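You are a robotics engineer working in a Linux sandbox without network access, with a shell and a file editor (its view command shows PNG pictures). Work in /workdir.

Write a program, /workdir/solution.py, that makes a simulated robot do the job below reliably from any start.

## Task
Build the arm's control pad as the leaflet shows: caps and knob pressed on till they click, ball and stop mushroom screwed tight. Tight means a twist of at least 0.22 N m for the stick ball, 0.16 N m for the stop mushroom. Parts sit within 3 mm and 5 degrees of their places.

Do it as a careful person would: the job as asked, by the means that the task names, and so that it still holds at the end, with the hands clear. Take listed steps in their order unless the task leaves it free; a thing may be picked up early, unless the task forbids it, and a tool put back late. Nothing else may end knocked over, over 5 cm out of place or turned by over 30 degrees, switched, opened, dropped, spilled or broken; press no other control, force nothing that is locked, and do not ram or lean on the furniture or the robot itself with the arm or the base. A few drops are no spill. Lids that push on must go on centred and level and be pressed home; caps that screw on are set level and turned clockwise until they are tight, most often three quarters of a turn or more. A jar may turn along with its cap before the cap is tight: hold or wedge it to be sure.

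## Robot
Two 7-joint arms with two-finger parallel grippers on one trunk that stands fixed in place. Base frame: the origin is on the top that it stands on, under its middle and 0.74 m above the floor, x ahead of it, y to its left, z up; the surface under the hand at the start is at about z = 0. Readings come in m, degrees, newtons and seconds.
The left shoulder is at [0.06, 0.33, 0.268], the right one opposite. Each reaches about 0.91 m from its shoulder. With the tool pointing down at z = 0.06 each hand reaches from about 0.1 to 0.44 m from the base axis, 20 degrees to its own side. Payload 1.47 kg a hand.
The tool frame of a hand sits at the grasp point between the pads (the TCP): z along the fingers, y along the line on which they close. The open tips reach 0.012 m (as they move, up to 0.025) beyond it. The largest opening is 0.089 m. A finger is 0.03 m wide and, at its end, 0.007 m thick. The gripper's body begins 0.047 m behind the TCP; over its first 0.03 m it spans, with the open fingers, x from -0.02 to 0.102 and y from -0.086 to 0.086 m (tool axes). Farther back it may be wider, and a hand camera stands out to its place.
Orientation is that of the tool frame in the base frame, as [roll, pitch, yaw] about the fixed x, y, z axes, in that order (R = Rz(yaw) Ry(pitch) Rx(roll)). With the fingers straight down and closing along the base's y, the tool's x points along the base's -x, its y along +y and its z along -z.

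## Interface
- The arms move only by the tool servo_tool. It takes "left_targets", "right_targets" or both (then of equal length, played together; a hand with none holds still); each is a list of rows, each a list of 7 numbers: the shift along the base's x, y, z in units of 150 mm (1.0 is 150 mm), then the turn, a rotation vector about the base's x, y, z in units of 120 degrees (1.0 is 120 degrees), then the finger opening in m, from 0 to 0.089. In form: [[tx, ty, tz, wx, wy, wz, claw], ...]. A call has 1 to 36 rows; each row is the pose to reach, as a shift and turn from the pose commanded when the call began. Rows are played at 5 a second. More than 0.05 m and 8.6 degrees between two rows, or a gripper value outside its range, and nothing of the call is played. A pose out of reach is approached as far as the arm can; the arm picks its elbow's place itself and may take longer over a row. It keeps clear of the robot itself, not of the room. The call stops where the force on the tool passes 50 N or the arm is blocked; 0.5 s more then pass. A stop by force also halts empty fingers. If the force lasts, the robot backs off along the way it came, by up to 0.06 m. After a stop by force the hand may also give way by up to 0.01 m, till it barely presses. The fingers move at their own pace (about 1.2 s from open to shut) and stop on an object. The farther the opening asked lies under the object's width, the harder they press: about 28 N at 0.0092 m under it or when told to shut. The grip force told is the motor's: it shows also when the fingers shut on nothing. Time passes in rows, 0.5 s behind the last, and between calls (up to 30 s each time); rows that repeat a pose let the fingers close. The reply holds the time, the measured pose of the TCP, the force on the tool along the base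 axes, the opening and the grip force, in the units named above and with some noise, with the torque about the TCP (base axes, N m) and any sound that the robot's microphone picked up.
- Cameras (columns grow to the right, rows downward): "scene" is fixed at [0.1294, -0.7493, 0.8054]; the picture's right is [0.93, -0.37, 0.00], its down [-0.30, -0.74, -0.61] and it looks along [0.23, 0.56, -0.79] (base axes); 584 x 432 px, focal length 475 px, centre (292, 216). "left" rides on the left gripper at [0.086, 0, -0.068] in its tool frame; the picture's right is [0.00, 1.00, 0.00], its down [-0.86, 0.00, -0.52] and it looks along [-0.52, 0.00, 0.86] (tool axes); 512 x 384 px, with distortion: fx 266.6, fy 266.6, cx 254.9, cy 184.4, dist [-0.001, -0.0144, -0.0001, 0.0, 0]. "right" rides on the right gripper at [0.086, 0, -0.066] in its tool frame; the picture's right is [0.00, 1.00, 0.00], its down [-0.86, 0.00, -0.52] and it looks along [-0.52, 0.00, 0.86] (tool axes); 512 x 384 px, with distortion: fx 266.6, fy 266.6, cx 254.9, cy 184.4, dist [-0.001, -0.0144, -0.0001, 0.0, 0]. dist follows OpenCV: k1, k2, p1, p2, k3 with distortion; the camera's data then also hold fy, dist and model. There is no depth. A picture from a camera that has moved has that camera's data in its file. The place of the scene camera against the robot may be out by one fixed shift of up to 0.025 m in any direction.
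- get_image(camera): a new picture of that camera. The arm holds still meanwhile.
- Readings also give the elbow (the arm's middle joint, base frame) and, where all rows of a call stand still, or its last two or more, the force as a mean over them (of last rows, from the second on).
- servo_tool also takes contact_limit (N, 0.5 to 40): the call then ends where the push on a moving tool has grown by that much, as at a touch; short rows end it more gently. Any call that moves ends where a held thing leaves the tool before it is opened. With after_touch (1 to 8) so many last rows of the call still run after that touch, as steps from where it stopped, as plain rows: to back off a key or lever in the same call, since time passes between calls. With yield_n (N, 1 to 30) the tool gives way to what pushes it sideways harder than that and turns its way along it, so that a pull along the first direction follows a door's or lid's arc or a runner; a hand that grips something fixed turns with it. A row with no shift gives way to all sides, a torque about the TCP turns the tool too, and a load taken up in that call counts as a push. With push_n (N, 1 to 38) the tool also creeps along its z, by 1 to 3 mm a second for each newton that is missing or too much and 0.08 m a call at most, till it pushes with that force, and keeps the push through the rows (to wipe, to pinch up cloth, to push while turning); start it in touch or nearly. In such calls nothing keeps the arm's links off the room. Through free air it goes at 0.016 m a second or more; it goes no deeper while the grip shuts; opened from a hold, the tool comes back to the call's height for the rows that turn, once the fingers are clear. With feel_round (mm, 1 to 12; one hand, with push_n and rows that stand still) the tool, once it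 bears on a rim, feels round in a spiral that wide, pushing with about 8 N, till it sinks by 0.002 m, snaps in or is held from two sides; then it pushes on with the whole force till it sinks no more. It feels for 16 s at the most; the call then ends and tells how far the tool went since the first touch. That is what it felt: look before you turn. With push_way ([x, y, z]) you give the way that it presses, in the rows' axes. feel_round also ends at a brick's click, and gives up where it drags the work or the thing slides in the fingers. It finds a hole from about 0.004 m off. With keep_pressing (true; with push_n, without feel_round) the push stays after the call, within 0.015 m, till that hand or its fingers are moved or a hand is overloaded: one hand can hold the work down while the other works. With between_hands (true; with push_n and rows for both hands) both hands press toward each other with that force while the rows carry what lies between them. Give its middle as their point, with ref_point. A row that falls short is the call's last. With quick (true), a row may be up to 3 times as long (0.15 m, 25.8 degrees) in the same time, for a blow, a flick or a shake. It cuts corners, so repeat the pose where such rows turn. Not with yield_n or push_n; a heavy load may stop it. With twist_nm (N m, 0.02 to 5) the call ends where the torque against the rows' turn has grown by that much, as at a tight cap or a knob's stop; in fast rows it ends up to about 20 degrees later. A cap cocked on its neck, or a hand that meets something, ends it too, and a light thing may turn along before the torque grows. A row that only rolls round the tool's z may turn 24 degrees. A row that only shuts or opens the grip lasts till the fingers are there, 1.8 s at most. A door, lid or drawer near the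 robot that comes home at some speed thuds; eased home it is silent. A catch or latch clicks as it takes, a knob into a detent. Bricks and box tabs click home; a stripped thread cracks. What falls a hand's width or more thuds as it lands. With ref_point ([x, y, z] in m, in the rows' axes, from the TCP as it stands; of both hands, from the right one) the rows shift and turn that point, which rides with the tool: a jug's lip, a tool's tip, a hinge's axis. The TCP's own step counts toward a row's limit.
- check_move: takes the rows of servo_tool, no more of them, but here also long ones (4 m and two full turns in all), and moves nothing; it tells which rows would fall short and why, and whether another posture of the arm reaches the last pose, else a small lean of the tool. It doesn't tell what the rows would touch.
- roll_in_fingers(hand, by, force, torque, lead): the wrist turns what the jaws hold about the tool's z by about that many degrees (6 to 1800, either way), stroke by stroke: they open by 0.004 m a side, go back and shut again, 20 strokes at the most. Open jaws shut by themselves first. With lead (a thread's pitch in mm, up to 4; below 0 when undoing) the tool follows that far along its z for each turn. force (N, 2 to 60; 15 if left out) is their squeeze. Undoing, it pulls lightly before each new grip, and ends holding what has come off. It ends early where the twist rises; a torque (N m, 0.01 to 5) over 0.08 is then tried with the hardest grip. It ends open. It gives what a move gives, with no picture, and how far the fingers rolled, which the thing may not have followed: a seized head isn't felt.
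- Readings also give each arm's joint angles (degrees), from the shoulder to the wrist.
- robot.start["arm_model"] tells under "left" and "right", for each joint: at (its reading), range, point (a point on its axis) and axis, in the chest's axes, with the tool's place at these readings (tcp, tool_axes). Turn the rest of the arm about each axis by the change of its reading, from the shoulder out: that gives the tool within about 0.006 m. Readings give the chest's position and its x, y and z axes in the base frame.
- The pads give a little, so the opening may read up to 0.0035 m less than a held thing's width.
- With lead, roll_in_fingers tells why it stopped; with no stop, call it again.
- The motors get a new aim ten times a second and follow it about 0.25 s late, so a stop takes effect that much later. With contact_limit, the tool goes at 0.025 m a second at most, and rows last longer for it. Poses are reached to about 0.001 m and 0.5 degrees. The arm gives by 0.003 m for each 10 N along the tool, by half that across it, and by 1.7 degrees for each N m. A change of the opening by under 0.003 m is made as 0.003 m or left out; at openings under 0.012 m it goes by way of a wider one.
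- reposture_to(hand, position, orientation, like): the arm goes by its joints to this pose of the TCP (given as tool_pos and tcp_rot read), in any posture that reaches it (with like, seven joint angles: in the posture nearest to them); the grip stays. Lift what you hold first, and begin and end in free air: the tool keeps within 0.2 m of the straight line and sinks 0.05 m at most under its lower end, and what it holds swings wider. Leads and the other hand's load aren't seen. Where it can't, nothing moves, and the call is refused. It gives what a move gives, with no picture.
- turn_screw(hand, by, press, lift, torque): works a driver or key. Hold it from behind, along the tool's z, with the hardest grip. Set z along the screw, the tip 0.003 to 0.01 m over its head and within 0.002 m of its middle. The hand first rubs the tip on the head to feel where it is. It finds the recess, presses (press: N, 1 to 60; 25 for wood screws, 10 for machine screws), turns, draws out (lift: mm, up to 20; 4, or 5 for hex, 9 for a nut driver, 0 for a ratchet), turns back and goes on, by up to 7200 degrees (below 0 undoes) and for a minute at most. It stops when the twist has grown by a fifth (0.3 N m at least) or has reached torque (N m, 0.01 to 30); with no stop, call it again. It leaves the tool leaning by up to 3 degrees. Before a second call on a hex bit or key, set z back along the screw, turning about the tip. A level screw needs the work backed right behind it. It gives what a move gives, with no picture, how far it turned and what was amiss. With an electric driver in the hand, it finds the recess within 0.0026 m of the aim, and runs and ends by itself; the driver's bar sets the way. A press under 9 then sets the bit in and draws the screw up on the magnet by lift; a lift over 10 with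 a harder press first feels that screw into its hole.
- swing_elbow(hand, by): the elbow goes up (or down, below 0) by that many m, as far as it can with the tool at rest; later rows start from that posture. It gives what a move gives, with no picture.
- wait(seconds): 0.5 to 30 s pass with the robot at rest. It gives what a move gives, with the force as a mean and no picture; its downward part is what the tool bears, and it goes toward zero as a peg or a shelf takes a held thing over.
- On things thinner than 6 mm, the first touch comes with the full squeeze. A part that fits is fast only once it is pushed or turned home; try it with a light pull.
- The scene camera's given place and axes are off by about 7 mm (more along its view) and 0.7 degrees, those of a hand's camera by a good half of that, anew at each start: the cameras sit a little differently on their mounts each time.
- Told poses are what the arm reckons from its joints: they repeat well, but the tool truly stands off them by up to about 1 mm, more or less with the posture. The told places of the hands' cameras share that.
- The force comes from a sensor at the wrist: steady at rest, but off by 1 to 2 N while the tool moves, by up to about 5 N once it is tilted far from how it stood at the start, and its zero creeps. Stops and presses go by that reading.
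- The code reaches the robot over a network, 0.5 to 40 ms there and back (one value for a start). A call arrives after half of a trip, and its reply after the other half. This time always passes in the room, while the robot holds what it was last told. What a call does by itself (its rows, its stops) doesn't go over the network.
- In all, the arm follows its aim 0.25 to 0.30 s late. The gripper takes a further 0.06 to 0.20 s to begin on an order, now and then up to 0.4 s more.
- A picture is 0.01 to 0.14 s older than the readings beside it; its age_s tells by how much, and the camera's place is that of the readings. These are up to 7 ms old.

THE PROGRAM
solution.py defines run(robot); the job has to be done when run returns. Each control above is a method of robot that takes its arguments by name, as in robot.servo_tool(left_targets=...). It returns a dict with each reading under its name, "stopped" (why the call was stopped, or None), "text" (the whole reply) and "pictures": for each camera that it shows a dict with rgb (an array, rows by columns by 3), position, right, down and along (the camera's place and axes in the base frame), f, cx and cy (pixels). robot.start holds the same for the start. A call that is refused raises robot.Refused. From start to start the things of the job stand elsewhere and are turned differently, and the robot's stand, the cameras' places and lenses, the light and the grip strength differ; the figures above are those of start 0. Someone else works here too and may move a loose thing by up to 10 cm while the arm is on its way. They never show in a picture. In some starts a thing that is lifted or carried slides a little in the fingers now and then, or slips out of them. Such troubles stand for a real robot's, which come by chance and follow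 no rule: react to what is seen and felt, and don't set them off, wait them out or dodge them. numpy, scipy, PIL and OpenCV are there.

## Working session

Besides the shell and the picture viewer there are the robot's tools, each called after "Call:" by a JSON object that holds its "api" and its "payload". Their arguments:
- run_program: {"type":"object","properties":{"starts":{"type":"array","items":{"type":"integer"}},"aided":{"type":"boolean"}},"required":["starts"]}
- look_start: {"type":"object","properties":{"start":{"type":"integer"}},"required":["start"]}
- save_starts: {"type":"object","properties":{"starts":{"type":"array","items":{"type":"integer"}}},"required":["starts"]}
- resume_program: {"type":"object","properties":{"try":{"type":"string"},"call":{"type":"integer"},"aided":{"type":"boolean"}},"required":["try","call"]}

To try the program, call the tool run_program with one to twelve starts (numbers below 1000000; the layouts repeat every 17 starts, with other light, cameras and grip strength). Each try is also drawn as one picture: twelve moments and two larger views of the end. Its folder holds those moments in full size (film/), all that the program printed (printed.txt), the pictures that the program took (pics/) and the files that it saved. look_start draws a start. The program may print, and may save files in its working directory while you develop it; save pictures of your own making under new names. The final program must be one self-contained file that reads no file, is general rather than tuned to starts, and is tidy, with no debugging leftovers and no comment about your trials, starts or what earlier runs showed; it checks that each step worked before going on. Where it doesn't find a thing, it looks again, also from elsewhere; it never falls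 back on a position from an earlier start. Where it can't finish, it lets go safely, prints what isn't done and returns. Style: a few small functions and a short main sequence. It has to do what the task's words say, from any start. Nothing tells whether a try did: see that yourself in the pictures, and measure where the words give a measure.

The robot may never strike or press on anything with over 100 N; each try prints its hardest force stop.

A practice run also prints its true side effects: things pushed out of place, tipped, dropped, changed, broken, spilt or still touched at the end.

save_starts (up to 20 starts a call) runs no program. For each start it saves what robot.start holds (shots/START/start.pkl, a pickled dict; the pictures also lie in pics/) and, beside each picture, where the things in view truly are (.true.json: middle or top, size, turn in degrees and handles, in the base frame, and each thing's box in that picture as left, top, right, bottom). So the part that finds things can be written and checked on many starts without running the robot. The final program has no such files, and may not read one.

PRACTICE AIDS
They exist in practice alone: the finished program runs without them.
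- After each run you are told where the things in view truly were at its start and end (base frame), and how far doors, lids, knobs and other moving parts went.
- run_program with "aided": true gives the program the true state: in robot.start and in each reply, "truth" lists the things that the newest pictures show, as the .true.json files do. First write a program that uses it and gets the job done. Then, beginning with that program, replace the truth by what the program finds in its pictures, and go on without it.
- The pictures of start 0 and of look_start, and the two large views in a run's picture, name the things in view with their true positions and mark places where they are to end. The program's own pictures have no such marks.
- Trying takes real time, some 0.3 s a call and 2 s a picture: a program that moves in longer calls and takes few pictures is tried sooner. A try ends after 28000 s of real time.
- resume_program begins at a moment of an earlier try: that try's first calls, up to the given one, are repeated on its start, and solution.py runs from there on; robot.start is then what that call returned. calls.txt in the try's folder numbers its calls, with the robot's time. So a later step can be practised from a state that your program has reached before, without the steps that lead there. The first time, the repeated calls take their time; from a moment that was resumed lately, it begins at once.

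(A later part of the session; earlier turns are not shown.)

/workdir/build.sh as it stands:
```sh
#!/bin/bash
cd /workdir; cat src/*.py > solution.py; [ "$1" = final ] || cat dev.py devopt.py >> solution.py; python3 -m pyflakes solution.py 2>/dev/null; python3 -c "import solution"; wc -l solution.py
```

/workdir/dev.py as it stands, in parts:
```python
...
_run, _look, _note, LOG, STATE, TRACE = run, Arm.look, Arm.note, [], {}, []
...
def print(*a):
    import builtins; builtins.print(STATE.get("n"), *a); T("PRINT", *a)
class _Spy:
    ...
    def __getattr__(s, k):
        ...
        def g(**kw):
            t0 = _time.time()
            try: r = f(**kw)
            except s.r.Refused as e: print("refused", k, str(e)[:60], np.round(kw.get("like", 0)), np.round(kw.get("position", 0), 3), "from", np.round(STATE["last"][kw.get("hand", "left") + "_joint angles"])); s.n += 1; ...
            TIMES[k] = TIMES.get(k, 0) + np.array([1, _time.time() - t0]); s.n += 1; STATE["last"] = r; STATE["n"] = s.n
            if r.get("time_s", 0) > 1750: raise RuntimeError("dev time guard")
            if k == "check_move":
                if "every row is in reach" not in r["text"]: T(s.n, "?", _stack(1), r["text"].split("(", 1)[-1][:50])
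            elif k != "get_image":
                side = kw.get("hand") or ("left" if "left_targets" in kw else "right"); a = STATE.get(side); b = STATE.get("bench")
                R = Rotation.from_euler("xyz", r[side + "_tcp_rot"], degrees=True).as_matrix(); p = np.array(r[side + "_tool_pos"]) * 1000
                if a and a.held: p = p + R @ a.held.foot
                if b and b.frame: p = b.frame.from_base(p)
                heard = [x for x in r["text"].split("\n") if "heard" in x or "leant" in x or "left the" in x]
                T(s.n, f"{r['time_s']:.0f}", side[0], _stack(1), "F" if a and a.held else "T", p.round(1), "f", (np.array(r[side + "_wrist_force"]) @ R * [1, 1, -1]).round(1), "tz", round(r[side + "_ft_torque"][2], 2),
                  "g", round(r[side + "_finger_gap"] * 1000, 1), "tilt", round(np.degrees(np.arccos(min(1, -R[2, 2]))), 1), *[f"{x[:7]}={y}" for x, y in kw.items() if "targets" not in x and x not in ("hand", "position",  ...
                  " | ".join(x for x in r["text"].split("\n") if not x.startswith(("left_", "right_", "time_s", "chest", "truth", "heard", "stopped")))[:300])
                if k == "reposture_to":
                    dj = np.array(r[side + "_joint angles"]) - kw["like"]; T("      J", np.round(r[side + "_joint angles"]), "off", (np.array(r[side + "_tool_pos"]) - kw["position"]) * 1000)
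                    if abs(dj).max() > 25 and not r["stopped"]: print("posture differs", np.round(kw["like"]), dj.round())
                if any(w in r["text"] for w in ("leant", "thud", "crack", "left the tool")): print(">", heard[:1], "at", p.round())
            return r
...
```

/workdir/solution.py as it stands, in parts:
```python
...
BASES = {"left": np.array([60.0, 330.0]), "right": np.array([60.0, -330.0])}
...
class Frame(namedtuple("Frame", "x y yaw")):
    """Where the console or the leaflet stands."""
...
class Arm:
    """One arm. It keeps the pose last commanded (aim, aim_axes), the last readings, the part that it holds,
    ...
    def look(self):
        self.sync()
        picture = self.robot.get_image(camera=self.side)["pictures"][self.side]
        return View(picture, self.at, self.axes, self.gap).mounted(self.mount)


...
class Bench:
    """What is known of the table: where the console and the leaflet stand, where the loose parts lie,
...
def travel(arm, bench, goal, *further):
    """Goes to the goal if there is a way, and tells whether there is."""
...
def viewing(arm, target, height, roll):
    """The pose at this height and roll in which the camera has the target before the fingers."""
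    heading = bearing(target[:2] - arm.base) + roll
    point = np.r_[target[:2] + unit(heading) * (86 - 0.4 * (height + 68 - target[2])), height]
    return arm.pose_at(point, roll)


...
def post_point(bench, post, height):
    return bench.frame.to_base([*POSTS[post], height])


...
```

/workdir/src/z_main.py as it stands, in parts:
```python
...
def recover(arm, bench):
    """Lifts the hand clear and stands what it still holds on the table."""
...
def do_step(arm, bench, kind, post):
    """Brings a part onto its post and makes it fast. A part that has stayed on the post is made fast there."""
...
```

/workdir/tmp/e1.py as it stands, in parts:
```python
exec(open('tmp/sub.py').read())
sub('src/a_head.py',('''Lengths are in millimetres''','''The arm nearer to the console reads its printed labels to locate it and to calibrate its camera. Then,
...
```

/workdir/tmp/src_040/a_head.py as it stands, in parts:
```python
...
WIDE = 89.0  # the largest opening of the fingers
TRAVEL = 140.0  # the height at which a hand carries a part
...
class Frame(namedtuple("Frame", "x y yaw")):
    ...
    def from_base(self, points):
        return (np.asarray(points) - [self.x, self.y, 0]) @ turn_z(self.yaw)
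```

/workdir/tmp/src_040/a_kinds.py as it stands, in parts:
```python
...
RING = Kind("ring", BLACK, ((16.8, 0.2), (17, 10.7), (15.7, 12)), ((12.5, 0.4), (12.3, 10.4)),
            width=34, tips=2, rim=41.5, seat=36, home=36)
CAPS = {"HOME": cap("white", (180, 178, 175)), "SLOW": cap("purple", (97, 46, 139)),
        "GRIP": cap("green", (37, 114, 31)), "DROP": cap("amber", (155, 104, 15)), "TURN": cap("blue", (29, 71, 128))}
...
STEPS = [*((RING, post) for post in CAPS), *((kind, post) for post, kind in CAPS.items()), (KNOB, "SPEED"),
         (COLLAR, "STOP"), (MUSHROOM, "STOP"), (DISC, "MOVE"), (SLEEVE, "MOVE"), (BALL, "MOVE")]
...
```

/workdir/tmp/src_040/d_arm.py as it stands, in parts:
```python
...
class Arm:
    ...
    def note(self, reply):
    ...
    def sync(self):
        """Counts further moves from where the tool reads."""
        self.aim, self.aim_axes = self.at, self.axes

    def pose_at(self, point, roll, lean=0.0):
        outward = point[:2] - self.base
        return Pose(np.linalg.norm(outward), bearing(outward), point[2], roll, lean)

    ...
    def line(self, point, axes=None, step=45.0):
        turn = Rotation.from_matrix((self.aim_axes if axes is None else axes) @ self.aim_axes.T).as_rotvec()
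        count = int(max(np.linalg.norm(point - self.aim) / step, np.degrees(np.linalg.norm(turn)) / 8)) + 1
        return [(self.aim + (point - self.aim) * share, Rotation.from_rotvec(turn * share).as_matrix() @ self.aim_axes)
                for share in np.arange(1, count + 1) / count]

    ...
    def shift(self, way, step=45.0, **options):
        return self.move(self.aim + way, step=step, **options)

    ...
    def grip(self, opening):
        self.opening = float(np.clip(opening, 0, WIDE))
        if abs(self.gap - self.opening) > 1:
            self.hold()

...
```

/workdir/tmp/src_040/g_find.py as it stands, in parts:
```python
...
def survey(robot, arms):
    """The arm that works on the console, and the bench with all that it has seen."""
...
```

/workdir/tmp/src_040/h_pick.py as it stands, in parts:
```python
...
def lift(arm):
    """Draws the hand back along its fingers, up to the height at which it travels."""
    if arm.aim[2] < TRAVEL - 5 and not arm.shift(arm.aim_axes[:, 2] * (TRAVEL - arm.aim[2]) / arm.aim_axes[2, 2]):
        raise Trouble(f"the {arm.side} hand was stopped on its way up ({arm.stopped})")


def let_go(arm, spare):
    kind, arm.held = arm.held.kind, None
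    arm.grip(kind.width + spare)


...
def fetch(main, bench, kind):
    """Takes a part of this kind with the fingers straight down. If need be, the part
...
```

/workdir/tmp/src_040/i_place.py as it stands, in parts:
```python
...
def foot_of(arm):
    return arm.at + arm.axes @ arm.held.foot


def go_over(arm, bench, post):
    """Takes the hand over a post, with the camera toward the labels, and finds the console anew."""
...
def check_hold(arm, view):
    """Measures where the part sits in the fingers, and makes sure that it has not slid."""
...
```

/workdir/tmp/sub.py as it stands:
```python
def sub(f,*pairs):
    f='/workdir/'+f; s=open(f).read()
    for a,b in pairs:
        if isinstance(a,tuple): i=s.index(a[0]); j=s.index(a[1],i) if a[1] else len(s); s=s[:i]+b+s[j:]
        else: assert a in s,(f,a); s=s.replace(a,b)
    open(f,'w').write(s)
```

View /workdir/tmp/a.png

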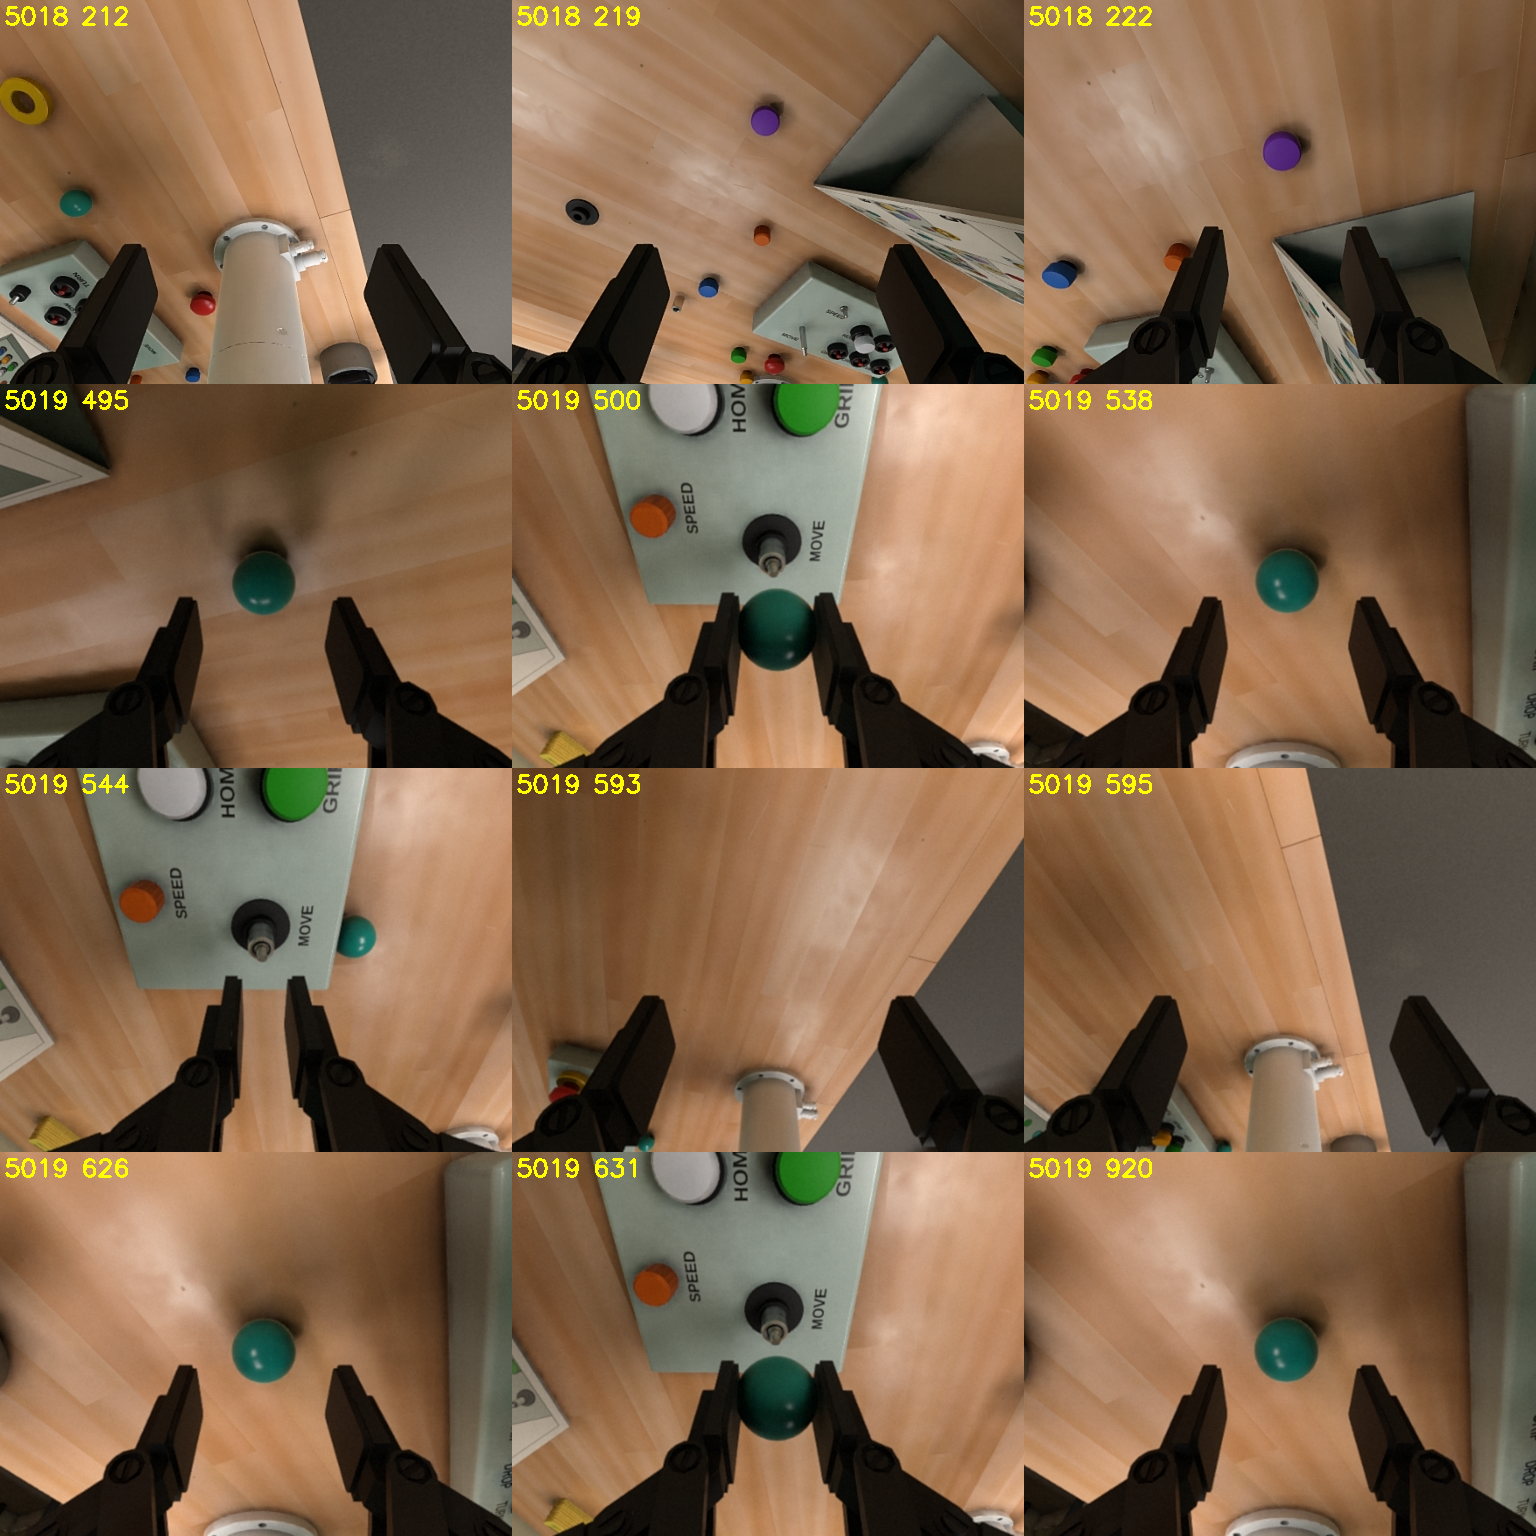

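```bash
cd /workdir && cp solution.py tmp/final_041.py && cp -r src tmp/src_041 && cat tmp/common.py && cat > devopt.py <<'EOF'
def _run(robot):
    arms = [Arm(robot, side) for side in BASES]
    arms[0].other, arms[1].other = arms[::-1]
    arm, bench = arms[1], Bench(Frame(356, -300, -90)); STATE["bench"] = bench
    t = post_point(bench, "SLOW", 50)
    for roll in (60, 140, 220, 300):
        if travel(arm, bench, viewing(arm, t, 130, roll)): arm.look()
    print([x for x in STATE["last"]["truth"] if "cap" in str(x)])
EOF
./build.sh
```

```text
import pickle,json,time,glob,sys
exec(''.join(open(f).read() for f in sorted(glob.glob('/workdir/src/*.py'))))
np.set_printoptions(suppress=True,precision=2,linewidth=190)
def load(run):
    d=pickle.load(open(glob.glob(f'/workdir/runs/{run}*/log.pkl')[0],'rb')); out=[]
    for e in d['views']:
        p=dict(e['picture']); p['rgb']=cv2.imdecode(p['rgb'],1)
        v=View(p,e['tool'],e['tool_axes'],e['gap']).mounted(d['mounts'][e['side']]); v.truth=e['truth']; v.tag=e['tag']; v.call=e['call']; v.side=e['side']; v.extra=e.get('extra'); out.append(v)
    return out,Frame(*d['frame'])
def bgr(v): return v.rgb.astype(np.uint8)[...,::-1].copy()
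def sheet(ims,cols,out='/workdir/tmp/a.png',scale=1):
    ims=[cv2.resize(i,None,fx=scale,fy=scale,interpolation=cv2.INTER_AREA if scale<1 else cv2.INTER_CUBIC) for i in ims]
    while len(ims)%cols: ims.append(ims[0]*0)
    cv2.imwrite(out,np.vstack([np.hstack(ims[i:i+cols]) for i in range(0,len(ims),cols)]))
RUNS=['025_start0','027_start5','027_start16','029_start2','029_start3','029_start4','029_start6','029_start7','029_start12']
def truths(V):
    T={}
    for v in V:
        for t in v.truth or []:
            if t['size'][0]<0.06: T[tuple(t['centre'])]=t['name'].split()[1]
    return [(n,np.array(c)*1000) for c,n in T.items()]
def top_colour(v,f):
    px=v.project(f.to_base(grid(HALF-10,5.0)+[0,0,TOP])); c=v.sample(px)[v.inside(px)&(px[...,1]<230)]
    return np.median(c,0) if len(c)>300 else None
def mkbench(V,f):
    b=Bench(f); W=[v for v in V if 'calib' in v.tag]
    b.leaflet=Frame(*V[-1].extra['leaflet']) if V[-1].extra and 'leaflet' in V[-1].extra else find_leaflet(W,f) if W else Frame(*f.to_base([0,200,0])[:2],f.yaw)
    return b
KINDN={k.name:k for k in KINDS}
def cases(what):
    for c in pickle.load(open('/workdir/tmp/cases.pkl','rb')):
        if c['what']==what:
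            v=View.__new__(View); v.__dict__.update(c['view']); v.rgb=v.rgb.astype(np.float32); B=Bench(Frame(*c['frame'])); B.leaflet=Frame(*c['leaflet'])
            yield c,v,KINDN[c['kind']],B
1373 solution.py
```

Call:
{"api": "resume_program", "payload": {"try": "042_start5018", "call": 206, "aided": true}}

```text
start 5018: the program crashed; ended at 276 s after 0 calls; force stops 0; side effects: none; picture: runs/043_start5018/film.png
truly, at the start (base frame, m): pad console middle [0.356, -0.3, 0.04], turned -90.0 degrees; button ring middle [0.42, -0.484, 0.006], turned -52.0 degrees; button ring middle [0.5, -0.289, 0.006], turned -138.0 degrees; button ring middle [0.369, -0.104, 0.006], turned -122.0 degrees; button ring middle [0.476, -0.129, 0.006], turned -88.0 degrees; button ring middle [0.445, 0.007, 0.006], turned -85.0 degrees; dust disc middle [0.341, 0.148, 0.006], turned -129.0 degrees; stick sleeve middle [0.246, -0.032, 0.011], turned 9.0 degrees; stop collar middle [0.206, -0.618, 0.006], turned -59.0 degrees; button cap middle [0.162, -0.194, 0.01], turned 61.0 degrees; button cap middle [0.309, -0.057, 0.01], turned 148.0 degrees; button cap middle [0.384, -0.58, 0.01], turned -152.0 degrees; button cap middle [0.579, 0.012, 0.01], turned -65.0 degrees; stick ball middle [0.235, -0.499, 0.016], turned 21.0 degrees; stop mushroom middle [0.177, -0.267, 0.014], turned -163.0 degrees; speed knob middle [0.443, -0.07, 0.01], turned -71.0 degrees
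truly, at the end (base frame, m): pad console middle [0.356, -0.3, 0.04], turned -90.0 degrees; button ring middle [0.32, -0.349, 0.042], turned 132.0 degrees; button ring middle [0.378, -0.35, 0.042], turned 158.0 degrees; button ring middle [0.378, -0.299, 0.042], turned -108.0 degrees; button ring middle [0.32, -0.3, 0.042], turned -167.0 degrees; button ring middle [0.32, -0.4, 0.042], turned -37.0 degrees; dust disc middle [0.341, 0.148, 0.006], turned -129.0 degrees; stick sleeve middle [0.246, -0.032, 0.011], turned 9.0 degrees; stop collar middle [0.206, -0.618, 0.006], turned -59.0 degrees; button cap middle [0.162, -0.194, 0.01], turned 61.0 degrees; button cap middle [0.309, -0.057, 0.01], turned 148.0 degrees; button cap middle [0.378, -0.3, 0.055], turned -24.0 degrees; button cap middle [0.381, -0.351, 0.057], turned -58.0 degrees; stick ball middle [0.235, -0.499, 0.016], turned 21.0 degrees; stop mushroom middle [0.177, -0.267, 0.014], turned -163.0 degrees; speed knob middle [0.443, -0.07, 0.01], turned -71.0 degrees
None  File "solution.py", line 1342, in _ai
    def _ai(self, *a): _ainit(self, *a); STATE[self.side] = self
                       ~~~~~~^^^^^^^^^^
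  File "solution.py", line 355, in __init__
    first = View(robot.start["pictures"][side])
                 ~~~~~~~~~~~~~~~~~~~~~~~^^^^^^
KeyError: 'left'

Traceback (most recent call last):
  File "solution.py", line 1354, in run
    _pk.dump(dict(views=LOG, frame=tuple(STATE["bench"].frame or ()), mounts={s: STATE[s].mount for s in BASES if s in STATE}), open("log.pkl", "wb"))
                                         ~~~~~^^^^^^^^^
KeyError: 'bench'
```

```bash
cd /workdir && python3 - <<'EOF'
exec(open('tmp/sub.py').read())
sub('dev.py',('''    t0 = _time.time()
    try: _run(_Spy(robot))''','''    t0 = _time.time()
    for side in BASES:
        if side not in robot.start.setdefault("pictures", {}): robot.start["pictures"][side] = robot.get_image(camera=side)["pictures"][side]
    try: _run(_Spy(robot))'''))
EOF
./build.sh
```

```text
1375 solution.py
```

Call:
{"api": "resume_program", "payload": {"try": "042_start5018", "call": 206, "aided": true}}

```text
start 5018: the program ran to its end; ended at 288 s after 9 calls; force stops 0; side effects: none; picture: runs/044_start5018/film.png
truly, at the start (base frame, m): pad console middle [0.356, -0.3, 0.04], turned -90.0 degrees; button ring middle [0.42, -0.484, 0.006], turned -52.0 degrees; button ring middle [0.5, -0.289, 0.006], turned -138.0 degrees; button ring middle [0.369, -0.104, 0.006], turned -122.0 degrees; button ring middle [0.476, -0.129, 0.006], turned -88.0 degrees; button ring middle [0.445, 0.007, 0.006], turned -85.0 degrees; dust disc middle [0.341, 0.148, 0.006], turned -129.0 degrees; stick sleeve middle [0.246, -0.032, 0.011], turned 9.0 degrees; stop collar middle [0.206, -0.618, 0.006], turned -59.0 degrees; button cap middle [0.162, -0.194, 0.01], turned 61.0 degrees; button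 cap middle [0.309, -0.057, 0.01], turned 148.0 degrees; button cap middle [0.384, -0.58, 0.01], turned -152.0 degrees; button cap middle [0.579, 0.012, 0.01], turned -65.0 degrees; stick ball middle [0.235, -0.499, 0.016], turned 21.0 degrees; stop mushroom middle [0.177, -0.267, 0.014], turned -163.0 degrees; speed knob middle [0.443, -0.07, 0.01], turned -71.0 degrees
truly, at the end (base frame, m): pad console middle [0.356, -0.3, 0.04], turned -90.0 degrees; button ring middle [0.32, -0.349, 0.042], turned 132.0 degrees; button ring middle [0.378, -0.35, 0.042], turned 158.0 degrees; button ring middle [0.378, -0.299, 0.042], turned -108.0 degrees; button ring middle [0.32, -0.3, 0.042], turned -167.0 degrees; button ring middle [0.32, -0.4, 0.042], turned -37.0 degrees; dust disc middle [0.341, 0.148, 0.006], turned -129.0 degrees; stick sleeve middle [0.246, -0.032, 0.011], turned 9.0 degrees; stop collar middle [0.206, -0.618, 0.006], turned -59.0 degrees; button cap middle [0.162, -0.194, 0.01], turned 61.0 degrees; button cap middle [0.309, -0.057, 0.01], turned 148.0 degrees; button cap middle [0.378, -0.3, 0.055], turned -24.0 degrees; button cap middle [0.381, -0.351, 0.057], turned -58.0 degrees; stick ball middle [0.235, -0.499, 0.016], turned 21.0 degrees; stop mushroom middle [0.177, -0.267, 0.014], turned -163.0 degrees; leaflet middle [0.639, -0.291, 0.133], turned -89.0 degrees
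8 [{'name': 'button cap', 'centre': [0.162, -0.194, 0.01], 'size': [0.03, 0.03, 0.02], 'yaw': 61.0, 'tilt': 0, 'foot_top_z': [0.0, 0.02]}, {'name': 'button cap', 'centre': [0.309, -0.057, 0.01], 'size': [0.03, 0.03, 0.02], 'yaw': 148.0, 'tilt': 0, 'foot_top_z': [0.0, 0.02]}, {'name': 'button cap', 'centre': [0.378, -0.3, 0.055], 'size': [0.03, 0.03, 0.02], 'yaw': -24.0, 'tilt': 0, 'foot_top_z': [0.046, 0.065]}, {'name': 'button cap', 'centre': [0.381, -0.351, 0.057], 'size': [0.03, 0.03, 0.02], 'yaw': -58.0, 'tilt': 26, 'foot_top_z': [0.039, 0.075]}]
8 {'reposture_to': [4.0, 11.0], 'get_image': [4.0, 5.0]} cpu 1 pictures 4 real 17 sim 0
```

```bash
cd /workdir && sed -i 's/> 1750: raise/> STATE.get("limit", 1750): raise/' dev.py && cat > tmp/dev_collect.py <<'EOF'
TRUE_NAME = {"ring": "button ring", "knob": "speed knob", "collar": "stop collar", "mushroom": "stop mushroom", "dust disc": "dust disc", "sleeve": "stick sleeve", "ball": "stick ball"}
def drop_it(arm, bench, kind, post, rng, origin):
    mode = rng.random(); target = post_point(bench, post, TRAVEL)
    if mode < 0.6:
        way = np.r_[origin[:2] - target[:2], 0]; d = np.linalg.norm(way); way /= d
        for far in (min(d, rng.uniform(120, 330)), 120, 80):
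            S = target + far * way
            if np.linalg.norm(S[:2] - arm.base) > 210 and travel(arm, bench, arm.pose_at(S, 180)): break
        else: go_over(arm, bench, post)
        step = rng.uniform(30, 85); path = arm.line(target, step=step); path += path[-1:] * 2
        rows = arm.rows(path); key = list(rows)[0]; k = rng.integers(0, max(1, len(path) - 3))
        for r in rows[key][k:]: r[6] = (kind.width + 12) / 1000
        arm.held = None; arm.note(arm.robot.servo_tool(**rows, quick=True)); arm.sync(); arm.opening = kind.width + 12
        return f"way v={step*5:.0f}", path[min(k + 1, len(path) - 1)][0]
    check_hold(arm, go_over(arm, bench, post))
    if mode > 0.78: arm.shift((post_point(bench, post, kind.rim + rng.uniform(9, 40)) - foot_of(arm)))
    arm.shift(np.r_[rng.normal(0, 1.5, 2), 0])
    let_go(arm, 12); lift(arm)
    return "hover" if mode <= 0.78 else "descent", target
def _run(robot):
    STATE["limit"] = 3000
    arms = [Arm(robot, side) for side in BASES]; arms[0].other, arms[1].other = arms[::-1]
    arm, bench = survey(robot, arms)
    rng = np.random.default_rng(int(robot.start["pictures"]["scene"]["rgb"].astype(np.int64).sum()))
    k = rng.choice([0, 3, 5, 7, 10, 11, 12]); drops = []; known = []
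    for i, (kind, post) in enumerate(STEPS):
        if i < k: do_step(arm, bench, kind, post); continue
        if kind is RING and rng.random() < 0.4 or kind in CAPS.values() and post != "HOME" and rng.random() < 0.3: continue
        try:
            for each in arms: recover(each, bench)
            STATE["step"] = (kind.name, post); fetch(arm, bench, kind); origin = arm.at
            known = [t["centre"] for e in LOG for t in e["truth"] or []]
            how, spot = drop_it(arm, bench, kind, post, rng, origin); arm.grip(WIDE); first = len(LOG)
            for roll in (45, 135, 225, 315):
                g = viewing(arm, np.r_[spot[:2], 20], 220, roll)
                if travel(arm, bench, g._replace(radius=np.clip(g.radius, 195, 620))): arm.look()
            name = TRUE_NAME.get(kind.name, "button cap")
            new = [t for e in LOG[first:] for t in e["truth"] if t["name"] == name and min(np.linalg.norm(np.subtract(t["centre"], c)) for c in known) > 0.0015]
            if not new: print(kind.name, how, "not seen"); continue
            t = min(new, key=lambda t: np.linalg.norm(np.array(t["centre"][:2]) * 1000 - spot[:2])); c = np.array(t["centre"]) * 1000; second = len(LOG)
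            for roll in (315, 225, 135, 45):
                g = viewing(arm, c, max(135, c[2] + 90), roll)
                if travel(arm, bench, g._replace(radius=np.clip(g.radius, 195, 620))): arm.look()
            drops.append(dict(kind=kind.name, post=post, done=k, spot=spot, truth=t, far=(first, second), near=(second, len(LOG)), how=how, parts=[(p.kind.name, p.place) for p in bench.parts]))
            print(kind.name, how, "at", bench.frame.from_base(c).round(), "tilt", t["tilt"], "ran", round(np.linalg.norm(c[:2] - spot[:2])))
            _pk.dump(drops, open("drops.pkl", "wb"))
        except (Trouble, Hopeless, arm.robot.Refused) as e: print("trouble", kind.name, str(e)[:50])
EOF
cp tmp/dev_collect.py devopt.py; ./build.sh
```

```text
1414 solution.py
```

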